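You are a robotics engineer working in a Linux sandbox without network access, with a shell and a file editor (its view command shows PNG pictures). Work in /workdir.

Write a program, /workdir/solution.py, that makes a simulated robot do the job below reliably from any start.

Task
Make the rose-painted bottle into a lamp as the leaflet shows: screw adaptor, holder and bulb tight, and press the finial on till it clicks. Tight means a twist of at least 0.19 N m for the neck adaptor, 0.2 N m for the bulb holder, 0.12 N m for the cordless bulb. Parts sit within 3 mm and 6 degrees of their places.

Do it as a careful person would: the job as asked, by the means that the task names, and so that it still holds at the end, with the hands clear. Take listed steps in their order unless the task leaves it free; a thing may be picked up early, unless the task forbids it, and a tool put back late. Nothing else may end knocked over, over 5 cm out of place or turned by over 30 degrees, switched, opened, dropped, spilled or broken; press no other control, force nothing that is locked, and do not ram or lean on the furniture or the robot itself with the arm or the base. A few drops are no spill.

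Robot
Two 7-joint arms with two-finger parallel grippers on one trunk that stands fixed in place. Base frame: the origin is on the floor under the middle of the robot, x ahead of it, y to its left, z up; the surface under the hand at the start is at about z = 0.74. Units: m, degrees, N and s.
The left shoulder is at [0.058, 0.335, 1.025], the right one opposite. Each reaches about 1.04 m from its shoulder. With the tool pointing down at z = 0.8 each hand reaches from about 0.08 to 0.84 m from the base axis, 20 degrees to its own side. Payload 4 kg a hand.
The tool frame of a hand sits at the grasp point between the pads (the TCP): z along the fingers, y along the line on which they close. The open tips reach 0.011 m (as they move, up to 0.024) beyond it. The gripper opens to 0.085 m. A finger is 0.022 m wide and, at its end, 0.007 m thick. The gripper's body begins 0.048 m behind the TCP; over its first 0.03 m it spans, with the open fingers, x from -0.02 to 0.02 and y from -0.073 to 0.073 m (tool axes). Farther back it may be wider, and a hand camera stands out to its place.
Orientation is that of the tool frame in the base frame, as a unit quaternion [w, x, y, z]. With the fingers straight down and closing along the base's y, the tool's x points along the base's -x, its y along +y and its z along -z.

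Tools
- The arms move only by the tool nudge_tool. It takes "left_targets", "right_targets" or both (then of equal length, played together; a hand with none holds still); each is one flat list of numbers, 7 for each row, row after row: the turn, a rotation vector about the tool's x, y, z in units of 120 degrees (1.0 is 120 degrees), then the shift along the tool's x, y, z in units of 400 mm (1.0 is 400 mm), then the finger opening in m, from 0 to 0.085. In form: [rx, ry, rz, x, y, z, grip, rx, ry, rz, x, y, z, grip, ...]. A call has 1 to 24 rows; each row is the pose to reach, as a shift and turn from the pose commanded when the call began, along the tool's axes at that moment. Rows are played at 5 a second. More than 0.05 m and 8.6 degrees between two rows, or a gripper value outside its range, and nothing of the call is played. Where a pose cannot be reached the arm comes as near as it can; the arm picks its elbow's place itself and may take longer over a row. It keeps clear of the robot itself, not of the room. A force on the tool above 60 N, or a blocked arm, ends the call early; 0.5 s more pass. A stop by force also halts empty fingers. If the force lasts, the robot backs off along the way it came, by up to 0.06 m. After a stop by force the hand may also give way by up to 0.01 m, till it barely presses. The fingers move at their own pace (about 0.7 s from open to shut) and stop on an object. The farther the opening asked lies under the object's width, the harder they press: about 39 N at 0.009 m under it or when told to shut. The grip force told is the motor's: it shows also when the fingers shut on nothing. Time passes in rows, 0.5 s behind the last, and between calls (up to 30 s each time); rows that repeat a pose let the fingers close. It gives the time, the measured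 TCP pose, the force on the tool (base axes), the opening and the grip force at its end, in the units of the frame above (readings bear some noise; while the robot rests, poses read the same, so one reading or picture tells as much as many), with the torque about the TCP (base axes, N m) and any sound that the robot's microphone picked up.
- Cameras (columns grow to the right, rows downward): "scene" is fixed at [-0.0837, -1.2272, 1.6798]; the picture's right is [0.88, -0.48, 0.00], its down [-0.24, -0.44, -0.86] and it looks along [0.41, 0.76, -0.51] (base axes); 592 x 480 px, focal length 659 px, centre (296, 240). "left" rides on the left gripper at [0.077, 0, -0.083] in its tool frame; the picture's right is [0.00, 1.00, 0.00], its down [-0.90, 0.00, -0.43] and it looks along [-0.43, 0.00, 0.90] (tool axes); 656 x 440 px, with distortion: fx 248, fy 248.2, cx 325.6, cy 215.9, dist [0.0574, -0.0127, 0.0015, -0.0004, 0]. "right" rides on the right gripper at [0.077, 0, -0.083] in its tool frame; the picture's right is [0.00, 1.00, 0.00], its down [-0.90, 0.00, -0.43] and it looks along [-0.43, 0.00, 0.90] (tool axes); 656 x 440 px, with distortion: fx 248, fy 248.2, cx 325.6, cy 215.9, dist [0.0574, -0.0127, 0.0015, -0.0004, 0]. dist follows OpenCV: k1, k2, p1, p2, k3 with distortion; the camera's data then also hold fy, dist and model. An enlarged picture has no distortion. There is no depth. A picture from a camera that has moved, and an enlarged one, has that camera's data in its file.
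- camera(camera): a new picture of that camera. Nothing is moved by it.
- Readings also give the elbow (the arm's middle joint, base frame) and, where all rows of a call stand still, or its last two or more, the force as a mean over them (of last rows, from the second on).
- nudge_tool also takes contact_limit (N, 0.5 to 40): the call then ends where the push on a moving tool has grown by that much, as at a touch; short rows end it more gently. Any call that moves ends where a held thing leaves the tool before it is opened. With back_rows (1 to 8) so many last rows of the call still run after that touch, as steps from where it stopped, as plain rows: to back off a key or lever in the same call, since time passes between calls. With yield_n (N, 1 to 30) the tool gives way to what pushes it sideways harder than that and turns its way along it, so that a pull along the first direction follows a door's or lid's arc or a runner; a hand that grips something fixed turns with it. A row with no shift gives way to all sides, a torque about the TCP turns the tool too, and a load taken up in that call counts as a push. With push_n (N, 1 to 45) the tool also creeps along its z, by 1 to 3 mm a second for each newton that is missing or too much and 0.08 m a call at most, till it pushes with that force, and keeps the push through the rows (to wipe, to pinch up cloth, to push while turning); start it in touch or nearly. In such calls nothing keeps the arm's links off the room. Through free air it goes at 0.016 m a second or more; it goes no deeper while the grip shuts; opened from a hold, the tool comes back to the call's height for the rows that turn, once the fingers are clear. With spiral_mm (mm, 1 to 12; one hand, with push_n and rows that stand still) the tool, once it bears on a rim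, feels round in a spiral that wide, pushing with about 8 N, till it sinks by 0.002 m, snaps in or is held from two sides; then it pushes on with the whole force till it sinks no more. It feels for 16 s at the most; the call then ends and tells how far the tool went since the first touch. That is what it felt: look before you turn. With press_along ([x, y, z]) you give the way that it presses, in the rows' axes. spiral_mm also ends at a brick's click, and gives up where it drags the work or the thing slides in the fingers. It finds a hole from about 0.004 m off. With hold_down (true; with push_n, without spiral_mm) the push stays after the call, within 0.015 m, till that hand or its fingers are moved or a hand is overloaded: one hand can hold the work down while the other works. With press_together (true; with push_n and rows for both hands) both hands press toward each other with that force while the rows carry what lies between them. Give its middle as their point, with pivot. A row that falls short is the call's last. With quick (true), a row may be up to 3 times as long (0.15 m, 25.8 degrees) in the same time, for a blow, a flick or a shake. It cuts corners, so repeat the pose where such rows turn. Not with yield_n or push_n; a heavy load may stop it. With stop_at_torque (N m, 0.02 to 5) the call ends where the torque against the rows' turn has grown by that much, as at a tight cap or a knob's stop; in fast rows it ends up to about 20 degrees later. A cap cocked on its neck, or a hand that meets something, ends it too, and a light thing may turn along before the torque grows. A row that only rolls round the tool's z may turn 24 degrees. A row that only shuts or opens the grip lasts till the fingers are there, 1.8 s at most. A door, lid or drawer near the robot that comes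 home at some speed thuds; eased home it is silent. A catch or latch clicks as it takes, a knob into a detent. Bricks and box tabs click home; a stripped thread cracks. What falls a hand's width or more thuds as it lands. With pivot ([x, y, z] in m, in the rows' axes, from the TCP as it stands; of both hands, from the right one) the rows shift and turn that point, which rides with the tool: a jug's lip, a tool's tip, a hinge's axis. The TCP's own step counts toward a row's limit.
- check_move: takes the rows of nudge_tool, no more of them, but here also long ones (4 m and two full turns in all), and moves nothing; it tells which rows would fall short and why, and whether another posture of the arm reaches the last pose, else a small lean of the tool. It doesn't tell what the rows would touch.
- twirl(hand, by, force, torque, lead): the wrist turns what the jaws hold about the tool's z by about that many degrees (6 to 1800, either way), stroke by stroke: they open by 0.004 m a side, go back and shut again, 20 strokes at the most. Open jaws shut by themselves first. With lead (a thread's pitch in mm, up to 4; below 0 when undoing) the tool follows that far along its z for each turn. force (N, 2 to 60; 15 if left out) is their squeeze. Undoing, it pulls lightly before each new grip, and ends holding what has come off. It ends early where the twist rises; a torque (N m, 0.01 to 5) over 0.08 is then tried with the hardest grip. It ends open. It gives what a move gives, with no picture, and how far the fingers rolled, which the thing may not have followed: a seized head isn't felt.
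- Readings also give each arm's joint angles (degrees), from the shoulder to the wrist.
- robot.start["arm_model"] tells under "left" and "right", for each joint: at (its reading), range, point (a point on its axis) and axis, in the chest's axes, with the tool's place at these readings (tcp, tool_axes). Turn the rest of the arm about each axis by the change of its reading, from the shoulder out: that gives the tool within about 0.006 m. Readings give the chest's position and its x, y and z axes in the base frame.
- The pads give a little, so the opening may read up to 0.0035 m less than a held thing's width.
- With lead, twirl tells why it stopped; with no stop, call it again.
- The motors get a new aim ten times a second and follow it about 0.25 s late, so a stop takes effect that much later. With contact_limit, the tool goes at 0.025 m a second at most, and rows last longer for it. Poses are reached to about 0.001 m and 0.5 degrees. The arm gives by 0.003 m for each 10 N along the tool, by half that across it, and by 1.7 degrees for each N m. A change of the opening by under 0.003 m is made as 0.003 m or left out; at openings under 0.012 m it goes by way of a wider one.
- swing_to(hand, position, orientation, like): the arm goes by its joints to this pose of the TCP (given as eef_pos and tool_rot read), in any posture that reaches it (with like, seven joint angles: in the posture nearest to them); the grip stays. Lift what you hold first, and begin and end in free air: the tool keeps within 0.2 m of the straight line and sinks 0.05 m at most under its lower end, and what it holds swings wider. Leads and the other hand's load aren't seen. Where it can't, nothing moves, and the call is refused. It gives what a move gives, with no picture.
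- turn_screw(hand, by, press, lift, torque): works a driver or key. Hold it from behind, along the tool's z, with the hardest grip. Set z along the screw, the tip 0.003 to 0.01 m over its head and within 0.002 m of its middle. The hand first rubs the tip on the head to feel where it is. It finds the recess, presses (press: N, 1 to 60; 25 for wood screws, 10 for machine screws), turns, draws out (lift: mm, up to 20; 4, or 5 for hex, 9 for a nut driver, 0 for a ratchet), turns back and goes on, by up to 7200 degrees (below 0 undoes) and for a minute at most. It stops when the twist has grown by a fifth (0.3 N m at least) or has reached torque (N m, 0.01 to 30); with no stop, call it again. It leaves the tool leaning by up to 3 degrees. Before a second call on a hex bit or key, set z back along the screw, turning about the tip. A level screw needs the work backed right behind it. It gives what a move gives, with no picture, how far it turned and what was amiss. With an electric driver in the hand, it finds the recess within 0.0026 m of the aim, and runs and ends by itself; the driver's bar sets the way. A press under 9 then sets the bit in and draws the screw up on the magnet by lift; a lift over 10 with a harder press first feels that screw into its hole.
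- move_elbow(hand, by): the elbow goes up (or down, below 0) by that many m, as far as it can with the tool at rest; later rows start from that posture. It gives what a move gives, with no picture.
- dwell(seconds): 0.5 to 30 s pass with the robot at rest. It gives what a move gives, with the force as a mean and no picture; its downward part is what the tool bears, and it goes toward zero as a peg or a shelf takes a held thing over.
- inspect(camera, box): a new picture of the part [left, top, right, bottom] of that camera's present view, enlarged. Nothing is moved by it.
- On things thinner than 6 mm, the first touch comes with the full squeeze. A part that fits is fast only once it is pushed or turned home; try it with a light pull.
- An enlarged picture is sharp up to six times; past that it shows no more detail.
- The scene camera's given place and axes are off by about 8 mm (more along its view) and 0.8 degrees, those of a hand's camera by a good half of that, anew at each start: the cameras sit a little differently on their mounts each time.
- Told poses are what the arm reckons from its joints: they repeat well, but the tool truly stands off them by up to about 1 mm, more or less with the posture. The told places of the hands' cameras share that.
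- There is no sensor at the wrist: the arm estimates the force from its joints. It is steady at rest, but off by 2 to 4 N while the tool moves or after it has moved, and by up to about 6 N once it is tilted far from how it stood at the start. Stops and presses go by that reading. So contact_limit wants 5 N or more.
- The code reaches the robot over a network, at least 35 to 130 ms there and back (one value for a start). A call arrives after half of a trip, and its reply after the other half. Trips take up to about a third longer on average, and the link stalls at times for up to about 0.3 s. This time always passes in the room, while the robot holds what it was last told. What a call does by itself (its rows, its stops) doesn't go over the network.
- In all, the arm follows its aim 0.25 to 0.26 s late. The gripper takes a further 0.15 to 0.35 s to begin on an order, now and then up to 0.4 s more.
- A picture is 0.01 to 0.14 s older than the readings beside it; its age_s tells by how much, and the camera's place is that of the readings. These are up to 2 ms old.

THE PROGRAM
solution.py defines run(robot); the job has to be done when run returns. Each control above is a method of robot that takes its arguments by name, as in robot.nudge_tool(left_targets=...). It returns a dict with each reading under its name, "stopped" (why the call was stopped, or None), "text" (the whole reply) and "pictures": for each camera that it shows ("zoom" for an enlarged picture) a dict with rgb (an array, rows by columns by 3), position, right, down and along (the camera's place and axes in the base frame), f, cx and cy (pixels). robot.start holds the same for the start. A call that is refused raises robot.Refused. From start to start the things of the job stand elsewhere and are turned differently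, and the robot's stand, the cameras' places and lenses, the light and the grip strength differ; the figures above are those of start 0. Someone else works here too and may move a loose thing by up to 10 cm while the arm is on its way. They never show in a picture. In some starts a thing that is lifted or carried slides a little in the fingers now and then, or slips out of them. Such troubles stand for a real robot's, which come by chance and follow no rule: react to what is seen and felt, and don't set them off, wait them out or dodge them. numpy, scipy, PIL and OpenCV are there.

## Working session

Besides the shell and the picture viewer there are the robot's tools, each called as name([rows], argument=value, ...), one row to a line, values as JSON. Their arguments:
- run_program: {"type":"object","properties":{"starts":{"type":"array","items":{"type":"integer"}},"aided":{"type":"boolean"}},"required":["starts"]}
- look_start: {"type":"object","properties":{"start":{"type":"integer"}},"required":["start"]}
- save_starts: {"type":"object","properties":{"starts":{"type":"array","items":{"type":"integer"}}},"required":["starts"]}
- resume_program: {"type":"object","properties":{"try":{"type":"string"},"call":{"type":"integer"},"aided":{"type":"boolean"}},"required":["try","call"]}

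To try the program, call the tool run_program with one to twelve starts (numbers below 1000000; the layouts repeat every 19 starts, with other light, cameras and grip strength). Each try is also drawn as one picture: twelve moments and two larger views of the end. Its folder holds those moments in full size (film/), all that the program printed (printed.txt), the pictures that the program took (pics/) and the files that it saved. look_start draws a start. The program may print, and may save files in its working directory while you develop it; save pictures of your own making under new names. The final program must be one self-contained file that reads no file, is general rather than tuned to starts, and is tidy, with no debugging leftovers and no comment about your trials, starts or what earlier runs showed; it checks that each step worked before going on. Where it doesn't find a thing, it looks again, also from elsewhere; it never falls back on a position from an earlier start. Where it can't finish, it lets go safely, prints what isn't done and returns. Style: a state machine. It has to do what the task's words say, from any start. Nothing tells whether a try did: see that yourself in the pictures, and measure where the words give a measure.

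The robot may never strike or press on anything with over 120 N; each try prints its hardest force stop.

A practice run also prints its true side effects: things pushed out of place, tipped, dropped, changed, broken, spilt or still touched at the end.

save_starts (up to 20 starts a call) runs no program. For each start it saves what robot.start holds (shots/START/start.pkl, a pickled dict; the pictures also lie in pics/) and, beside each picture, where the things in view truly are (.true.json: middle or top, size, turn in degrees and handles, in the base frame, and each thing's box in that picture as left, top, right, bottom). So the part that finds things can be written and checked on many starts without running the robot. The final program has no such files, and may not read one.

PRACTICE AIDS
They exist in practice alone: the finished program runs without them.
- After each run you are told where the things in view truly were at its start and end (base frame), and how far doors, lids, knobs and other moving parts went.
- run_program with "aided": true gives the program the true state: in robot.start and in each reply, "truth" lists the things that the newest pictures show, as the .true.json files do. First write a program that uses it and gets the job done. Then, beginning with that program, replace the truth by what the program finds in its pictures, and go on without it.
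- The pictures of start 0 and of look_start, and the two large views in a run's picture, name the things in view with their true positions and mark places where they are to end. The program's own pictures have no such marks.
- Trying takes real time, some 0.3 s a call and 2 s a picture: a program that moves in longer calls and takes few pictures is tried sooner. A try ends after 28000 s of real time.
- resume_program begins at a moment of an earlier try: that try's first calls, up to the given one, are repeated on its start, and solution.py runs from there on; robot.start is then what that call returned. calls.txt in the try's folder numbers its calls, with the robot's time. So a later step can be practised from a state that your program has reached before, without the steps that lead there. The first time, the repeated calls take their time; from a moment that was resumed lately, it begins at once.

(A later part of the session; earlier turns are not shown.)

```bash
cd /workdir; mkdir -p src
cat > src/a_math.py <<'EOF'
"""Builds the bottle lamp of the leaflet with two arms.

A state machine runs the leaflet's steps in order. Every part is found by fitting its model to the
edges in pictures from the hand cameras; every step is checked, and done again where it failed.
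Poses are 4 x 4 matrices in the base frame; lengths are in metres, outlines of parts in millimetres.
"""
import itertools

import cv2
import numpy as np
from scipy.spatial.transform import Rotation

MM = 0.001
X, Y, UP = np.eye(3)
DOWN = np.diag([-1.0, 1.0, -1.0])


# ---------------------------------------------------------------- geometry

def norm(v):
    return np.linalg.norm(v, axis=-1)


def unit(v):
    v = np.asarray(v, float)
    return v / np.maximum(norm(v), 1e-12)[..., None]


def rot(axis, degrees):
    return Rotation.from_rotvec(np.radians(degrees) * unit(axis)).as_matrix()


def rotvec(R):
    return Rotation.from_matrix(R).as_rotvec(degrees=True)


def turns(k, a):
    """Rotations about coordinate axis k by the angles a (radians, any shape)."""
    i, j = (k + 1) % 3, (k + 2) % 3
    R = np.zeros(np.shape(a) + (3, 3))
    R[..., k, k] = 1
    R[..., i, i] = R[..., j, j] = np.cos(a)
    R[..., j, i] = np.sin(a)
    R[..., i, j] = -np.sin(a)
    return R


def angle(a, b):
    return np.degrees(np.arccos(np.clip((unit(a) * unit(b)).sum(-1), -1, 1)))


def align(a, b):
    """The shortest rotation that takes direction a to direction b."""
    axis = np.cross(a, b)
    return rot(axis if norm(axis) > 1e-9 else np.cross(a, [0.6, 0.8, 0.01]), angle(a, b))


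def heading(degrees):
    return np.array([np.cos(np.radians(degrees)), np.sin(np.radians(degrees)), 0.0])


def bearing(v):
    return np.degrees(np.arctan2(v[1], v[0]))


def flat(v):
    return np.asarray(v) * [1.0, 1.0, 0.0]


def pose(p=(0, 0, 0), R=np.eye(3)):
    T = np.eye(4)
    T[:3, :3], T[:3, 3] = R, p
    return T


def inv(T):
    return pose(-T[:3, :3].T @ T[:3, 3], T[:3, :3].T)


def apply(T, points):
    return np.asarray(points) @ T[:3, :3].T + T[:3, 3]


def shifted(T, by):
    return pose(T[:3, 3] + by, T[:3, :3])


def turned(T, R, about):
    """Pose T after the rotation R about a point."""
    return pose(about + R @ (T[:3, 3] - about), R @ T[:3, :3])


def along(z):
    return pose((0, 0, z))


def between(A, B, share):
    w = rotvec(A[:3, :3].T @ B[:3, :3])
    return pose(A[:3, 3] + share * (B[:3, 3] - A[:3, 3]), A[:3, :3] @ rot(w, share * norm(w)))


def apart(A, B):
    """Distance (m) and angle (degrees) between two poses."""
    return norm(A[:3, 3] - B[:3, 3]), norm(rotvec(A[:3, :3].T @ B[:3, :3]))


EOF
cat > src/b_solids.py <<'EOF'
# ---------------------------------------------------------------- solids

class Box:
    """A box between two corners (mm)."""

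    def __init__(self, low, high):
        self.low, self.high = np.minimum(low, high) * MM, np.maximum(low, high) * MM

    def distance(self, points):
        d = np.maximum(self.low - points, points - self.high)
        return norm(np.maximum(d, 0)) + np.minimum(d.max(-1), 0)

    def crossing(self, points, eye, inset):
        """From where to where, as shares of the way to the eye, each sight line runs through the bounds."""
        step = eye - points
        step = np.where(np.abs(step) < 1e-9, 1e-9, step)
        a, b = (self.low + inset - points) / step, (self.high - inset - points) / step
        return np.maximum(np.minimum(a, b).max(-1), 0), np.minimum(np.maximum(a, b).min(-1), 1)

    def hides(self, points, eye):
        first, last = self.crossing(points, eye, 0.1 * MM)
        return last > first

    def edges(self, eye):
        """The edges seen from the eye: both ends, the outward direction, and whether they bound the outline."""
        ends, found = (self.low, self.high), []
        for k, si, sj in itertools.product(range(3), (0, 1), (0, 1)):
            i, j = (k + 1) % 3, (k + 2) % 3
            a, out = self.low.copy(), np.zeros(3)
            a[i], a[j], out[i], out[j] = ends[si][i], ends[sj][j], 2 * si - 1, 2 * sj - 1
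            b = a.copy()
            b[k] = self.high[k]
            front = out * (eye - a) > 0
            if front.any():
                found.append((a, b, out, front.sum() == 1))
        return [np.array(column) for column in zip(*found)]


class Lathe(Box):
    """A round (or with four sides, square) solid about z, from a closed outline of radius and height (mm)
    that runs outward at the bottom and inward at the top."""
    CELL, PAD = 0.25, 8.0

    def __init__(self, outline, sides=40):
        outline = np.array(outline, float)
        self.square = sides == 4
        reach, bottom, top = outline[:, 0].max(), outline[:, 1].min(), outline[:, 1].max()
        super().__init__((-reach, -reach, bottom), (reach, reach, top))
        self.floor = bottom - self.PAD
        cells = (outline - (0, self.floor)) / self.CELL
        cells[outline[:, 0] == 0, 0] = -4
        inside = np.zeros((int((top - self.floor + self.PAD) / self.CELL), int((reach + self.PAD) / self.CELL)), np.uint8)
        cv2.fillPoly(inside, [np.round(cells * 16).astype(np.int32)], 1, shift=4)
        outer, inner = (cv2.distanceTransform(m, cv2.DIST_L2, 5) for m in (1 - inside, inside))
        self.field = (outer - np.maximum(inner - 1, 0)) * self.CELL * MM

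        step = unit(np.roll(outline, -1, 0) - outline)
        a = (np.arange(sides) + 0.5) * 2 * np.pi / sides
        r = outline[:, :1] * MM * (np.sqrt(2) if self.square else 1.0)
        self.corners = np.stack(np.broadcast_arrays(r * np.cos(a), r * np.sin(a), outline[:, 1:] * MM), -1)
        a = a + np.pi / sides
        self.normals = np.stack(np.broadcast_arrays(step[:, 1:] * np.cos(a), step[:, 1:] * np.sin(a), -step[:, :1]), -1)
        self.sharp = (angle(step, np.roll(step, 1, 0)) > 48)[:, None]
        self.real = (outline[:, :1] > 0), (outline[:, :1] + np.roll(outline[:, :1], -1, 0) > 0)

    def distance(self, points):
        r = np.abs(points[..., :2]).max(-1) if self.square else np.hypot(points[..., 0], points[..., 1])
        u, v = r / MM / self.CELL, (points[..., 2] / MM - self.floor) / self.CELL
        i, j = np.clip(v, 0, self.field.shape[0] - 1), np.minimum(u, self.field.shape[1] - 1)
        near = self.field[(i + 0.5).astype(int), (j + 0.5).astype(int)]
        beyond = np.hypot(v - i, u - j) * self.CELL * MM
        return np.where(beyond > 0, np.maximum(near + 0.7 * beyond, super().distance(points)), near)

    def hides(self, points, eye):
        first, last = self.crossing(points, eye, 0.0)
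        hidden = last > first
        share = first[hidden, None] + (last - first)[hidden, None] * np.linspace(0.02, 1, 32) ** 1.5
        start = points[hidden, None]
        hidden[hidden] = self.distance(start + share[..., None] * (eye - start)).min(-1, initial=1) < -0.3 * MM
        return hidden

    def edges(self, eye):
        front = ((eye - self.corners) * self.normals).sum(-1) > 0
        found = []
        for axis, sharp in ((0, self.sharp), (1, self.square)):
            other = np.roll(front, 1, axis)
            keep = ((front != other) | (sharp & front)) & self.real[axis]
            found.append((self.corners[keep], np.roll(self.corners, -1, 1 - axis)[keep],
                          (self.normals + np.roll(self.normals, 1, axis))[keep], (front != other)[keep]))
        return [np.concatenate(column) for column in zip(*found)]


def placed(solids, T):
    """A list of solids as (solid, pose) pairs."""
    return [(s, T) for s in solids]


def moved(body, T):
    return [(s, T @ S) for s, S in body]


def hidden(body, points, eye):
    """Which points the (solid, pose) pairs hide from the eye."""
    out = np.zeros(len(points), bool)
    for solid, T in body:
        back = inv(T)
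        out |= solid.hides(apply(back, points), apply(back, eye))
    return out


def clearance(body, points):
    """Distance of points (..., 3) from the nearest of the (solid, pose) pairs."""
    out = np.full(points.shape[:-1], 1.0)
    for solid, T in body:
        out = np.minimum(out, solid.distance(apply(inv(T), points)))
    return out


EOF
cat > src/d_vision.py <<'EOF'
# ---------------------------------------------------------------- pictures and model fits

class View:
    """One picture without distortion, with the camera's pose and the solids that move with the camera."""

    def __init__(self, picture, camera, tool=None, own=()):
        self.rgb = np.asarray(picture['rgb'])
        self.f, self.centre = picture['f'], np.array([picture['cx'], picture['cy']]) - 0.5
        self.size = np.array(self.rgb.shape[1::-1])
        self.camera, self.tool, self.own = camera, tool, list(own)
        smooth = cv2.GaussianBlur(self.rgb.astype(np.float32), (0, 0), 0.8)
        level = smooth.mean(-1) + 30
        self.features = np.dstack([0.6 * np.log(level), (smooth[..., 0] - smooth[..., 1]) / level,
                                   (smooth[..., 1] - smooth[..., 2]) / level])

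    def project(self, points):
        local = apply(inv(self.camera), points)
        return self.centre + self.f * local[..., :2] / np.maximum(local[..., 2:], 1e-3)

    def ray(self, pixels):
        pixels = np.asarray(pixels, float)
        return unit(np.concatenate([(pixels - self.centre) / self.f, np.ones_like(pixels[..., :1])], -1) @ self.camera[:3, :3].T)

    def at_height(self, pixels, z):
        ray, eye = self.ray(pixels), self.camera[:3, 3]
        return eye + ray * (z - eye[2]) / np.minimum(ray[..., 2:], -1e-3)

    def within(self, pixels, border=3):
        return ((pixels > border) & (pixels < self.size - 1 - border)).all(-1)


def sample(image, pixels):
    pixels = np.asarray(pixels, np.float32)
    rows = pixels.reshape(len(pixels), -1, 2)
    return cv2.remap(image, rows, None, cv2.INTER_LINEAR, borderMode=cv2.BORDER_REPLICATE).reshape(pixels.shape[:-1] + image.shape[2:])


def contour(body, view, others, count):
    """Points along the visible edges of a body, their outward normals in the picture, and which bound the outline."""
    eye, parts = view.camera[:3, 3], []
    for solid, T in body:
        a, b, out, rim = solid.edges(apply(inv(T), eye))
        parts.append((apply(T, a), apply(T, b), out @ T[:3, :3].T, rim))
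    a, b, out, rim = (np.concatenate(column) for column in zip(*parts))
    span = view.project(b) - view.project(a)
    length = norm(span) * (view.within(view.project(a), -200) | view.within(view.project(b), -200))
    ends = np.cumsum(length)
    stations = np.arange(0.5, min(count, ends[-1] / 2)) * max(ends[-1] / count, 2)
    k = np.minimum(np.searchsorted(ends, stations), len(ends) - 1)
    points = b[k] + (a - b)[k] * ((ends[k] - stations) / np.maximum(length[k], 1e-9))[:, None]
    normals = unit(span[k][:, ::-1] * (1, -1))
    pixels = view.project(points)
    normals *= np.copysign(1, ((view.project(points + 1e-4 * out[k]) - pixels) * normals).sum(-1))[:, None]
    keep = view.within(pixels)
    keep[keep] = ~hidden(body + view.own + list(others), points[keep], eye)
    return points[keep], normals[keep], rim[k][keep]


def find_edges(view, pixels, normals, reach, tone=None):
    """For each point the offset (pixels) along its normal to the likeliest edge, and that edge's strength (0 to 1).
    With a tone map, an edge counts more where the part's own colour ends at it."""
    step = np.maximum(reach / 5, 0.7)[:, None]
    offsets = np.arange(-13, 14) * step
    side = (normals[:, ::-1] * (1, -1))[:, None, None] * np.array([-1.5, 0, 1.5])[:, None]
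    grid = (pixels[:, None] + offsets[..., None] * normals[:, None])[:, :, None] + side
    line = sample(view.features, grid).mean(2)
    slope = norm(line[:, 2:] - line[:, :-2]) / np.minimum(2 * step, 3)
    left, middle, right = slope[:, :-2], slope[:, 1:-1], slope[:, 2:]
    strength = middle ** 2 / (middle ** 2 + 0.022 ** 2) * ((middle >= left) & (middle >= right))
    liking = strength * (1 + 0.15 * np.log(middle / 0.022 + 1))
    if tone is not None:
        own = sample(tone[0], grid[:, :, 1])
        liking = liking * np.where(tone[1][:, None], 0.3 + np.clip(own[:, :-4] - own[:, 4:], -0.2, 0.7), 1)
    offsets = offsets[:, 2:-2] + step * np.clip(0.5 * (left - right) / np.minimum(left + right - 2 * middle, -1e-9), -1, 1)
    best = (liking * np.exp(-0.5 * (offsets / reach[:, None]) ** 2)).argmax(1)
    rows = np.arange(len(best))
    return offsets[rows, best], strength[rows, best]


class Fit:
    """A fitted pose, the share of the expected outline that was found on edges, and the spread (m) left in the position."""

    def __init__(self, T, score, points, spread):
        self.pose, self.score, self.points, self.spread = T, score, points, spread


def fit(body, start, views, slack, tilt, reach=3 * MM, others=(), colour=None, about=None, count=220, passes=7):
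    """Fits the pose of a body to the edges in the views. The pose may leave the start by about slack (m, along
    the base axes) and tilt (degrees, about them); reach is how far off the edges may be at first."""
    T, score, total = start, 0.0, 0
    about = np.zeros(3) if about is None else about
    prior = np.diag(1 / np.concatenate([np.broadcast_to(slack, 3), np.radians(np.broadcast_to(tilt, 3))]) ** 2)
    H = prior
    for turn in range(passes):
        centre, rows = apply(T, about), []
        for view in views:
            points, normals, rim = contour(moved(body, T), view, others, count)
            if len(points) < 4:
                continue
            local = apply(inv(view.camera), points)
            scale = view.f / local[:, 2]
            fine = np.maximum(1.2, 0.25 * MM * scale)
            width = fine * np.maximum(reach * scale / fine, 1) ** max(1 - turn / (passes - 2), 0)
            offset, strength = find_edges(view, view.project(points), normals, width, colour and (view.tone(colour), rim))
            lever = np.c_[normals, -(normals * local[:, :2]).sum(1) / local[:, 2]] @ view.camera[:3, :3].T * scale[:, None]
            rows.append(np.c_[lever, np.cross(points - centre, lever), offset, strength * np.where(rim, 1, 0.6), width, fine, rim])
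        if not rows:
            return Fit(T, 0.0, 0, 1.0)
        rows = np.concatenate(rows)
        J, (offset, strength, width, fine, rim) = rows[:, :6], rows[:, 6:].T
        drift = np.r_[centre - apply(start, about), np.radians(rotvec(T[:3, :3] @ start[:3, :3].T))]
        step = np.zeros(6)
        for scale in (1.0, 0.6, 0.4):
            weight = strength / (1 + ((offset - J @ step) / (scale * width)) ** 2) ** 2 / (4 * width * fine)
            H = J.T @ (J * weight[:, None]) + prior
            step = np.linalg.solve(H, J.T @ (weight * offset) - prior @ drift)
        T = shifted(turned(T, rot(step[3:], np.degrees(norm(step[3:]))), centre), step[:3])
        total = int(rim.sum())
        score = float((rim * strength * np.exp(-0.5 * ((offset - J @ step) / fine) ** 2)).sum() / max(total, 1))
    return Fit(T, score, total, float(np.sqrt(np.linalg.eigvalsh(np.linalg.inv(H)[:3, :3]).max())))


EOF
cat > dev/off.py <<'EOF'
import glob,pickle,json,time,sys,os
for f in sorted(glob.glob('/workdir/src/*.py')): exec(compile(open(f).read(),f,'exec'))
np.set_printoptions(precision=4, suppress=True, linewidth=170)
def told(p): return pose(p['position'],Rotation.from_matrix(np.array([p['right'],p['down'],p['along']]).T).as_matrix())
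NOM=pose((0.0768,0,-0.0824),Rotation.from_matrix(np.array([[0,1,0],[-0.9030,0,-0.4296],[-0.4296,0,0.9030]]).T).as_matrix())
def fixT(x): return pose(np.array(x[3:6])*MM,Rotation.from_rotvec(np.array(x[:3])*1e-3).as_matrix())
def survey_log(s): return pickle.load(open(glob.glob(f'/workdir/runs/0[01][089]_start{s}/log.pkl')[-1],'rb'))
def loadpic(path):
    p=json.load(open(path+'.json')); p['rgb']=cv2.imread(path+'.png')[...,::-1].copy(); return p
def overlay(view,body,others=(),img=None,col=(255,0,0),gamma=1.0,count=500):
    im=(255*(view.rgb/255.)**gamma).astype(np.uint8) if img is None else img
    pts,n,rim=contour(body,view,others,count)
    for p,r in zip(view.project(pts),rim): cv2.circle(im,(int(round(p[0])),int(round(p[1]))),0,col if r else (0,255,255),-1)
    return im
def mont(ims,cols,path='/workdir/view/a.png',sc=1.0):
    L=[cv2.resize(i,None,fx=sc,fy=sc,interpolation=cv2.INTER_AREA) if sc!=1 else i for i in ims]
    h=max(i.shape[0] for i in L); w=max(i.shape[1] for i in L)
    L=[cv2.copyMakeBorder(i,0,h-i.shape[0],0,w-i.shape[1],0) for i in L]
    while len(L)%cols: L.append(np.zeros_like(L[0]))
    cv2.imwrite(path,np.vstack([np.hstack(L[i:i+cols]) for i in range(0,len(L),cols)])[...,::-1])
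def truth(s):
    seen={}
    for cam in ['scene','left','right']:
        for t in json.load(open(f'/workdir/shots/{s}/pics/000_{cam}.true.json'))['things']: seen[(t['name'],tuple(t['centre']))]=t
    out=list(seen.values())
    if s==6: out.append(dict(name='wooden bead',centre=[0.223,0.17,0.749],tilt=25,yaw=0))
    return out
EOF
cat > dev/ba_all.py <<'EOF'
exec(open('/workdir/dev/off.py').read())
from scipy.optimize import least_squares
out={}
for s in range(19):
    V=[l for l in survey_log(s) if l['tag']=='survey']
    sift=cv2.SIFT_create(2500,contrastThreshold=0.012)
    F=[sift.detectAndCompute(cv2.cvtColor(v['pic']['rgb'],cv2.COLOR_RGB2GRAY),None) for v in V]
    def rays(i,uv):
        p=V[i]['pic']; return np.c_[(uv[:,0]+0.25-p['cx'])/p['f'],(uv[:,1]+0.25-p['cy'])/p['f'],np.ones(len(uv))]
    C=np.array([told(v['pic']) for v in V]); hand=np.array([v['hand']=='left' for v in V]).astype(int)
    I=[];J=[];A=[];B=[]; bf=cv2.BFMatcher()
    for i in range(len(V)):
        for j in range(i):
            m=[a for a,b in bf.knnMatch(F[i][1],F[j][1],k=2) if a.distance<0.72*b.distance]
            if len(m)<8: continue
            a=rays(i,np.array([F[i][0][k.queryIdx].pt for k in m])); b=rays(j,np.array([F[j][0][k.trainIdx].pt for k in m]))
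            I+=[i]*len(m);J+=[j]*len(m);A+=list(a);B+=list(b)
    I=np.array(I);J=np.array(J);A=unit(A);B=unit(B)
    def res(x,full=False):
        T=C@np.array([fixT(x[:6]),fixT(x[6:12])])[hand]; T[:,:3,3]+=hand[:,None]*x[12:15]*MM
        a=np.einsum('nij,nj->ni',T[I,:3,:3],A); b=np.einsum('nij,nj->ni',T[J,:3,:3],B)
        n=np.cross(a,b); d=T[J,:3,3]-T[I,:3,3]
        if full:
            t=(np.cross(d,b)*n).sum(1)/(n*n).sum(1); return T[I,:3,3]+a*t[:,None],norm(n)
        return (d*n).sum(1)/np.maximum(norm(n),0.15)*1e3
    x=np.zeros(15); P,nn=res(x,True); ok=(np.abs(res(x))<25)&(P[:,2]>0.68)&(P[:,2]<1.0)&(nn>0.15)&(norm(P-C[I,:3,3])>0.2)
    for sc in (4,1.5,0.5,0.3):
        r=least_squares(lambda x:np.r_[res(x)[ok],x[12:]*1.0,x[:12]*0.03],x,loss='cauchy',f_scale=sc); x=r.x
    e=res(x); ok&=np.abs(e)<1.2; P,_=res(x,True)
    z=P[ok,2]; zt=np.median(z[(z>0.735)&(z<0.744)])
    print(s,ok.sum(),x.round(1),'%.2f'%np.median(np.abs(e[ok])),'z %.4f'%zt)
    out[s]=dict(x=x,P=P[ok])
pickle.dump(out,open('/workdir/dev/ba.pkl','wb'))
EOF
python3 dev/ba_all.py
```

```text
0 512 [-1.7  9.6 -1.1 -2.1  4.5 -5.2  6.8 -3.3  1.9 -5.6  3.2 -1.2 -0.7  2.2 -3.6] 0.21 z 0.7397
1 514 [13.2 -1.2  5.7  4.5 -3.7  2.3  3.3  3.   4.8 -1.5 -0.2 12.6  2.4  0.  -1.1] 0.24 z 0.7412
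2 495 [ 0.4  3.3  8.1  1.7  1.4  2.4 12.3 -3.6 -0.7  4.1 -1.7 -1.   0.2  0.7 -0.3] 0.18 z 0.7403
3 483 [ 7.2  8.2 -9.6 -0.3 -7.7 -5.  -6.2  1.  -0.3  2.9 -0.3  3.8  0.  -0.2  0.3] 0.24 z 0.7406
4 1023 [-1.3 -1.2 13.2  0.6 -2.7 -6.3  9.1  1.2  3.1  1.4 -3.  -3.4  2.   0.1 -0.2] 0.19 z 0.7409
5 584 [-3.   1.8  3.5  1.8 -4.5  6.1  1.2 -3.   4.6  0.3  1.5  0.8 -1.5 -0.   0.1] 0.19 z 0.7392
6 905 [-0.3  2.1 -3.8 -2.9  1.3  2.5  3.5 -1.3 -6.8 -5.3 -1.6 -9.   1.1  0.1  0.1] 0.17 z 0.7399
7 647 [  2.4  -7.1 -11.1   2.7   1.4   4.3  -5.4   6.7   2.    4.3   0.2   2.3  -0.5   0.2  -0.1] 0.20 z 0.7408
8 329 [  0.8   8.2   1.5  -3.1  -1.7  -0.1  -0.3  -1.6   5.2  -0.6  -6.7 -15.1  -0.3   0.6  -5.1] 0.19 z 0.7405
9 560 [ 6.5  6.2 -2.9 -2.3  1.7 -0.8 -3.7  0.6  1.  -0.   2.6  7.1 -0.5  1.4 -1. ] 0.21 z 0.7393
10 673 [-2.1 -4.9  3.3  1.5  3.9 -0.7  3.2 -2.6 -7.8  4.9  1.2 -3.3  2.7 -1.2  0.4] 0.19 z 0.7412
11 1460 [  2.8   8.5   0.1  -1.6  -1.5 -11.2   6.2   0.   -2.1  -5.9   1.9  -6.    1.7   0.1  -0.3] 0.20 z 0.7411
12 1083 [ -2.6  -4.1  -4.9   8.5  -2.4 -11.4  -0.2   0.7   3.7  -4.1  -0.3   6.1  -2.    2.7  -0.1] 0.20 z 0.7408
13 853 [  3.   -7.1  -3.6   7.2   0.8  -2.2   4.7   0.1   6.3   2.2   2.  -11.9   1.6  -1.9   0.3] 0.19 z 0.7415
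14 803 [-2.1  1.6 -2.2 -2.4 -0.1 -1.2 -3.3 -0.5 -6.2  0.5  4.1 -3.6  1.6  0.2  0.5] 0.21 z 0.7382
15 1245 [ 0.3  6.3 -8.1  2.7 -1.   4.9 -2.8  5.7  6.  -2.  -3.   5.7  0.5  2.3 -2.8] 0.18 z 0.7378
16 479 [ 6.8  6.7  0.2  1.2 -6.1 -4.5 -3.   3.7 -3.6  0.5  4.3  0.7  0.2 -2.   0.1] 0.17 z 0.7426
17 749 [ -2.4   4.1   3.1   0.8  -2.7   0.5   3.7  -1.6 -10.5   2.7  -0.6  -8.8   0.5   1.1   2.2] 0.21 z 0.7418
18 553 [-3.1  2.  -3.3 -1.8 -2.1 -1.6 -2.6 -3.4 -0.7 -1.1  2.7  3.5  1.5 -0.9 -0.3] 0.17 z 0.7421
```

```bash
cd /workdir && ls -la . src dev && cat src/a_math.py src/b_solids.py
```

```text
.:
total 52
drwxr-xr-x  9 agent agent 4096 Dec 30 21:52 .
drwxr-xr-x 22 root  root  4096 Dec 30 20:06 ..
drwxr-xr-x  2 agent agent 4096 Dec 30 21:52 dev
drwxr-xr-x  2 agent agent 4096 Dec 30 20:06 pics
drwxr-xr-x 27 agent agent 4096 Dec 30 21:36 runs
drwxr-xr-x 21 agent agent 4096 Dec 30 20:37 shots
-rw-r--r--  1 agent agent 9418 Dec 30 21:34 solution.py
drwxr-xr-x  2 agent agent 4096 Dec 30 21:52 src
drwxr-xr-x  3 agent agent 4096 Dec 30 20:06 start0
drwxr-xr-x  2 agent agent 4096 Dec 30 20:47 view

dev:
total 384
drwxr-xr-x 2 agent agent   4096 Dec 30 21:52 .
drwxr-xr-x 9 agent agent   4096 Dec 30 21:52 ..
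-rw-r--r-- 1 agent agent 338686 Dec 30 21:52 ba.pkl
-rw-r--r-- 1 agent agent   1953 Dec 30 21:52 ba_all.py
-rw-r--r-- 1 agent agent   2404 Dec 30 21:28 ba_off.py
-rw-r--r-- 1 agent agent   2760 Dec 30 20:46 base.py
-rw-r--r-- 1 agent agent   1238 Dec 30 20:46 e1.py
-rw-r--r-- 1 agent agent   1623 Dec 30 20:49 e2.py
-rw-r--r-- 1 agent agent   1092 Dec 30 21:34 e3.py
-rw-r--r-- 1 agent agent   1313 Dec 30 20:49 h2.py
-rw-r--r-- 1 agent agent   4253 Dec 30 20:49 kin.py
-rw-r--r-- 1 agent agent    551 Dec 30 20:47 mont.py
-rw-r--r-- 1 agent agent   1866 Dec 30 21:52 off.py

src:
total 28
drwxr-xr-x 2 agent agent 4096 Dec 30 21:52 .
drwxr-xr-x 9 agent agent 4096 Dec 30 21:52 ..
-rw-r--r-- 1 agent agent 2590 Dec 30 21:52 a_math.py
-rw-r--r-- 1 agent agent 5457 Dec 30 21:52 b_solids.py
-rw-r--r-- 1 agent agent 6862 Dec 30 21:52 d_vision.py
"""Builds the bottle lamp of the leaflet with two arms.

A state machine runs the leaflet's steps in order. Every part is found by fitting its model to the
edges in pictures from the hand cameras; every step is checked, and done again where it failed.
Poses are 4 x 4 matrices in the base frame; lengths are in metres, outlines of parts in millimetres.
"""
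import itertools

import cv2
import numpy as np
from scipy.spatial.transform import Rotation

MM = 0.001
X, Y, UP = np.eye(3)
DOWN = np.diag([-1.0, 1.0, -1.0])


# ---------------------------------------------------------------- geometry

def norm(v):
    return np.linalg.norm(v, axis=-1)


def unit(v):
    v = np.asarray(v, float)
    return v / np.maximum(norm(v), 1e-12)[..., None]


def rot(axis, degrees):
    return Rotation.from_rotvec(np.radians(degrees) * unit(axis)).as_matrix()


def rotvec(R):
    return Rotation.from_matrix(R).as_rotvec(degrees=True)


def turns(k, a):
    """Rotations about coordinate axis k by the angles a (radians, any shape)."""
    i, j = (k + 1) % 3, (k + 2) % 3
    R = np.zeros(np.shape(a) + (3, 3))
    R[..., k, k] = 1
    R[..., i, i] = R[..., j, j] = np.cos(a)
    R[..., j, i] = np.sin(a)
    R[..., i, j] = -np.sin(a)
    return R


def angle(a, b):
    return np.degrees(np.arccos(np.clip((unit(a) * unit(b)).sum(-1), -1, 1)))


def align(a, b):
    """The shortest rotation that takes direction a to direction b."""
    axis = np.cross(a, b)
    return rot(axis if norm(axis) > 1e-9 else np.cross(a, [0.6, 0.8, 0.01]), angle(a, b))


def heading(degrees):
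    return np.array([np.cos(np.radians(degrees)), np.sin(np.radians(degrees)), 0.0])


def bearing(v):
    return np.degrees(np.arctan2(v[1], v[0]))


def flat(v):
    return np.asarray(v) * [1.0, 1.0, 0.0]


def pose(p=(0, 0, 0), R=np.eye(3)):
    T = np.eye(4)
    T[:3, :3], T[:3, 3] = R, p
    return T


def inv(T):
    return pose(-T[:3, :3].T @ T[:3, 3], T[:3, :3].T)


def apply(T, points):
    return np.asarray(points) @ T[:3, :3].T + T[:3, 3]


def shifted(T, by):
    return pose(T[:3, 3] + by, T[:3, :3])


def turned(T, R, about):
    """Pose T after the rotation R about a point."""
    return pose(about + R @ (T[:3, 3] - about), R @ T[:3, :3])


def along(z):
    return pose((0, 0, z))


def between(A, B, share):
    w = rotvec(A[:3, :3].T @ B[:3, :3])
    return pose(A[:3, 3] + share * (B[:3, 3] - A[:3, 3]), A[:3, :3] @ rot(w, share * norm(w)))


def apart(A, B):
    """Distance (m) and angle (degrees) between two poses."""
    return norm(A[:3, 3] - B[:3, 3]), norm(rotvec(A[:3, :3].T @ B[:3, :3]))


# ---------------------------------------------------------------- solids

class Box:
    """A box between two corners (mm)."""

    def __init__(self, low, high):
        self.low, self.high = np.minimum(low, high) * MM, np.maximum(low, high) * MM

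    def distance(self, points):
        d = np.maximum(self.low - points, points - self.high)
        return norm(np.maximum(d, 0)) + np.minimum(d.max(-1), 0)

    def crossing(self, points, eye, inset):
        """From where to where, as shares of the way to the eye, each sight line runs through the bounds."""
        step = eye - points
        step = np.where(np.abs(step) < 1e-9, 1e-9, step)
        a, b = (self.low + inset - points) / step, (self.high - inset - points) / step
        return np.maximum(np.minimum(a, b).max(-1), 0), np.minimum(np.maximum(a, b).min(-1), 1)

    def hides(self, points, eye):
        first, last = self.crossing(points, eye, 0.1 * MM)
        return last > first

    def edges(self, eye):
        """The edges seen from the eye: both ends, the outward direction, and whether they bound the outline."""
        ends, found = (self.low, self.high), []
        for k, si, sj in itertools.product(range(3), (0, 1), (0, 1)):
            i, j = (k + 1) % 3, (k + 2) % 3
            a, out = self.low.copy(), np.zeros(3)
            a[i], a[j], out[i], out[j] = ends[si][i], ends[sj][j], 2 * si - 1, 2 * sj - 1
            b = a.copy()
            b[k] = self.high[k]
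            front = out * (eye - a) > 0
            if front.any():
                found.append((a, b, out, front.sum() == 1))
        return [np.array(column) for column in zip(*found)]


class Lathe(Box):
    """A round (or with four sides, square) solid about z, from a closed outline of radius and height (mm)
    that runs outward at the bottom and inward at the top."""
    CELL, PAD = 0.25, 8.0

    def __init__(self, outline, sides=40):
        outline = np.array(outline, float)
        self.square = sides == 4
        reach, bottom, top = outline[:, 0].max(), outline[:, 1].min(), outline[:, 1].max()
        super().__init__((-reach, -reach, bottom), (reach, reach, top))
        self.floor = bottom - self.PAD
        cells = (outline - (0, self.floor)) / self.CELL
        cells[outline[:, 0] == 0, 0] = -4
        inside = np.zeros((int((top - self.floor + self.PAD) / self.CELL), int((reach + self.PAD) / self.CELL)), np.uint8)
        cv2.fillPoly(inside, [np.round(cells * 16).astype(np.int32)], 1, shift=4)
        outer, inner = (cv2.distanceTransform(m, cv2.DIST_L2, 5) for m in (1 - inside, inside))
        self.field = (outer - np.maximum(inner - 1, 0)) * self.CELL * MM

        step = unit(np.roll(outline, -1, 0) - outline)
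        a = (np.arange(sides) + 0.5) * 2 * np.pi / sides
        r = outline[:, :1] * MM * (np.sqrt(2) if self.square else 1.0)
        self.corners = np.stack(np.broadcast_arrays(r * np.cos(a), r * np.sin(a), outline[:, 1:] * MM), -1)
        a = a + np.pi / sides
        self.normals = np.stack(np.broadcast_arrays(step[:, 1:] * np.cos(a), step[:, 1:] * np.sin(a), -step[:, :1]), -1)
        self.sharp = (angle(step, np.roll(step, 1, 0)) > 48)[:, None]
        self.real = (outline[:, :1] > 0), (outline[:, :1] + np.roll(outline[:, :1], -1, 0) > 0)

    def distance(self, points):
        r = np.abs(points[..., :2]).max(-1) if self.square else np.hypot(points[..., 0], points[..., 1])
        u, v = r / MM / self.CELL, (points[..., 2] / MM - self.floor) / self.CELL
        i, j = np.clip(v, 0, self.field.shape[0] - 1), np.minimum(u, self.field.shape[1] - 1)
        near = self.field[(i + 0.5).astype(int), (j + 0.5).astype(int)]
        beyond = np.hypot(v - i, u - j) * self.CELL * MM
        return np.where(beyond > 0, np.maximum(near + 0.7 * beyond, super().distance(points)), near)

    def hides(self, points, eye):
        first, last = self.crossing(points, eye, 0.0)
        hidden = last > first
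        share = first[hidden, None] + (last - first)[hidden, None] * np.linspace(0.02, 1, 32) ** 1.5
        start = points[hidden, None]
        hidden[hidden] = self.distance(start + share[..., None] * (eye - start)).min(-1, initial=1) < -0.3 * MM
        return hidden

    def edges(self, eye):
        front = ((eye - self.corners) * self.normals).sum(-1) > 0
        found = []
        for axis, sharp in ((0, self.sharp), (1, self.square)):
            other = np.roll(front, 1, axis)
            keep = ((front != other) | (sharp & front)) & self.real[axis]
            found.append((self.corners[keep], np.roll(self.corners, -1, 1 - axis)[keep],
                          (self.normals + np.roll(self.normals, 1, axis))[keep], (front != other)[keep]))
        return [np.concatenate(column) for column in zip(*found)]


def placed(solids, T):
    """A list of solids as (solid, pose) pairs."""
    return [(s, T) for s in solids]


def moved(body, T):
    return [(s, T @ S) for s, S in body]


def hidden(body, points, eye):
    """Which points the (solid, pose) pairs hide from the eye."""
    out = np.zeros(len(points), bool)
    for solid, T in body:
        back = inv(T)
        out |= solid.hides(apply(back, points), apply(back, eye))
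    return out


def clearance(body, points):
    """Distance of points (..., 3) from the nearest of the (solid, pose) pairs."""
    out = np.full(points.shape[:-1], 1.0)
    for solid, T in body:
        out = np.minimum(out, solid.distance(apply(inv(T), points)))
    return out
```

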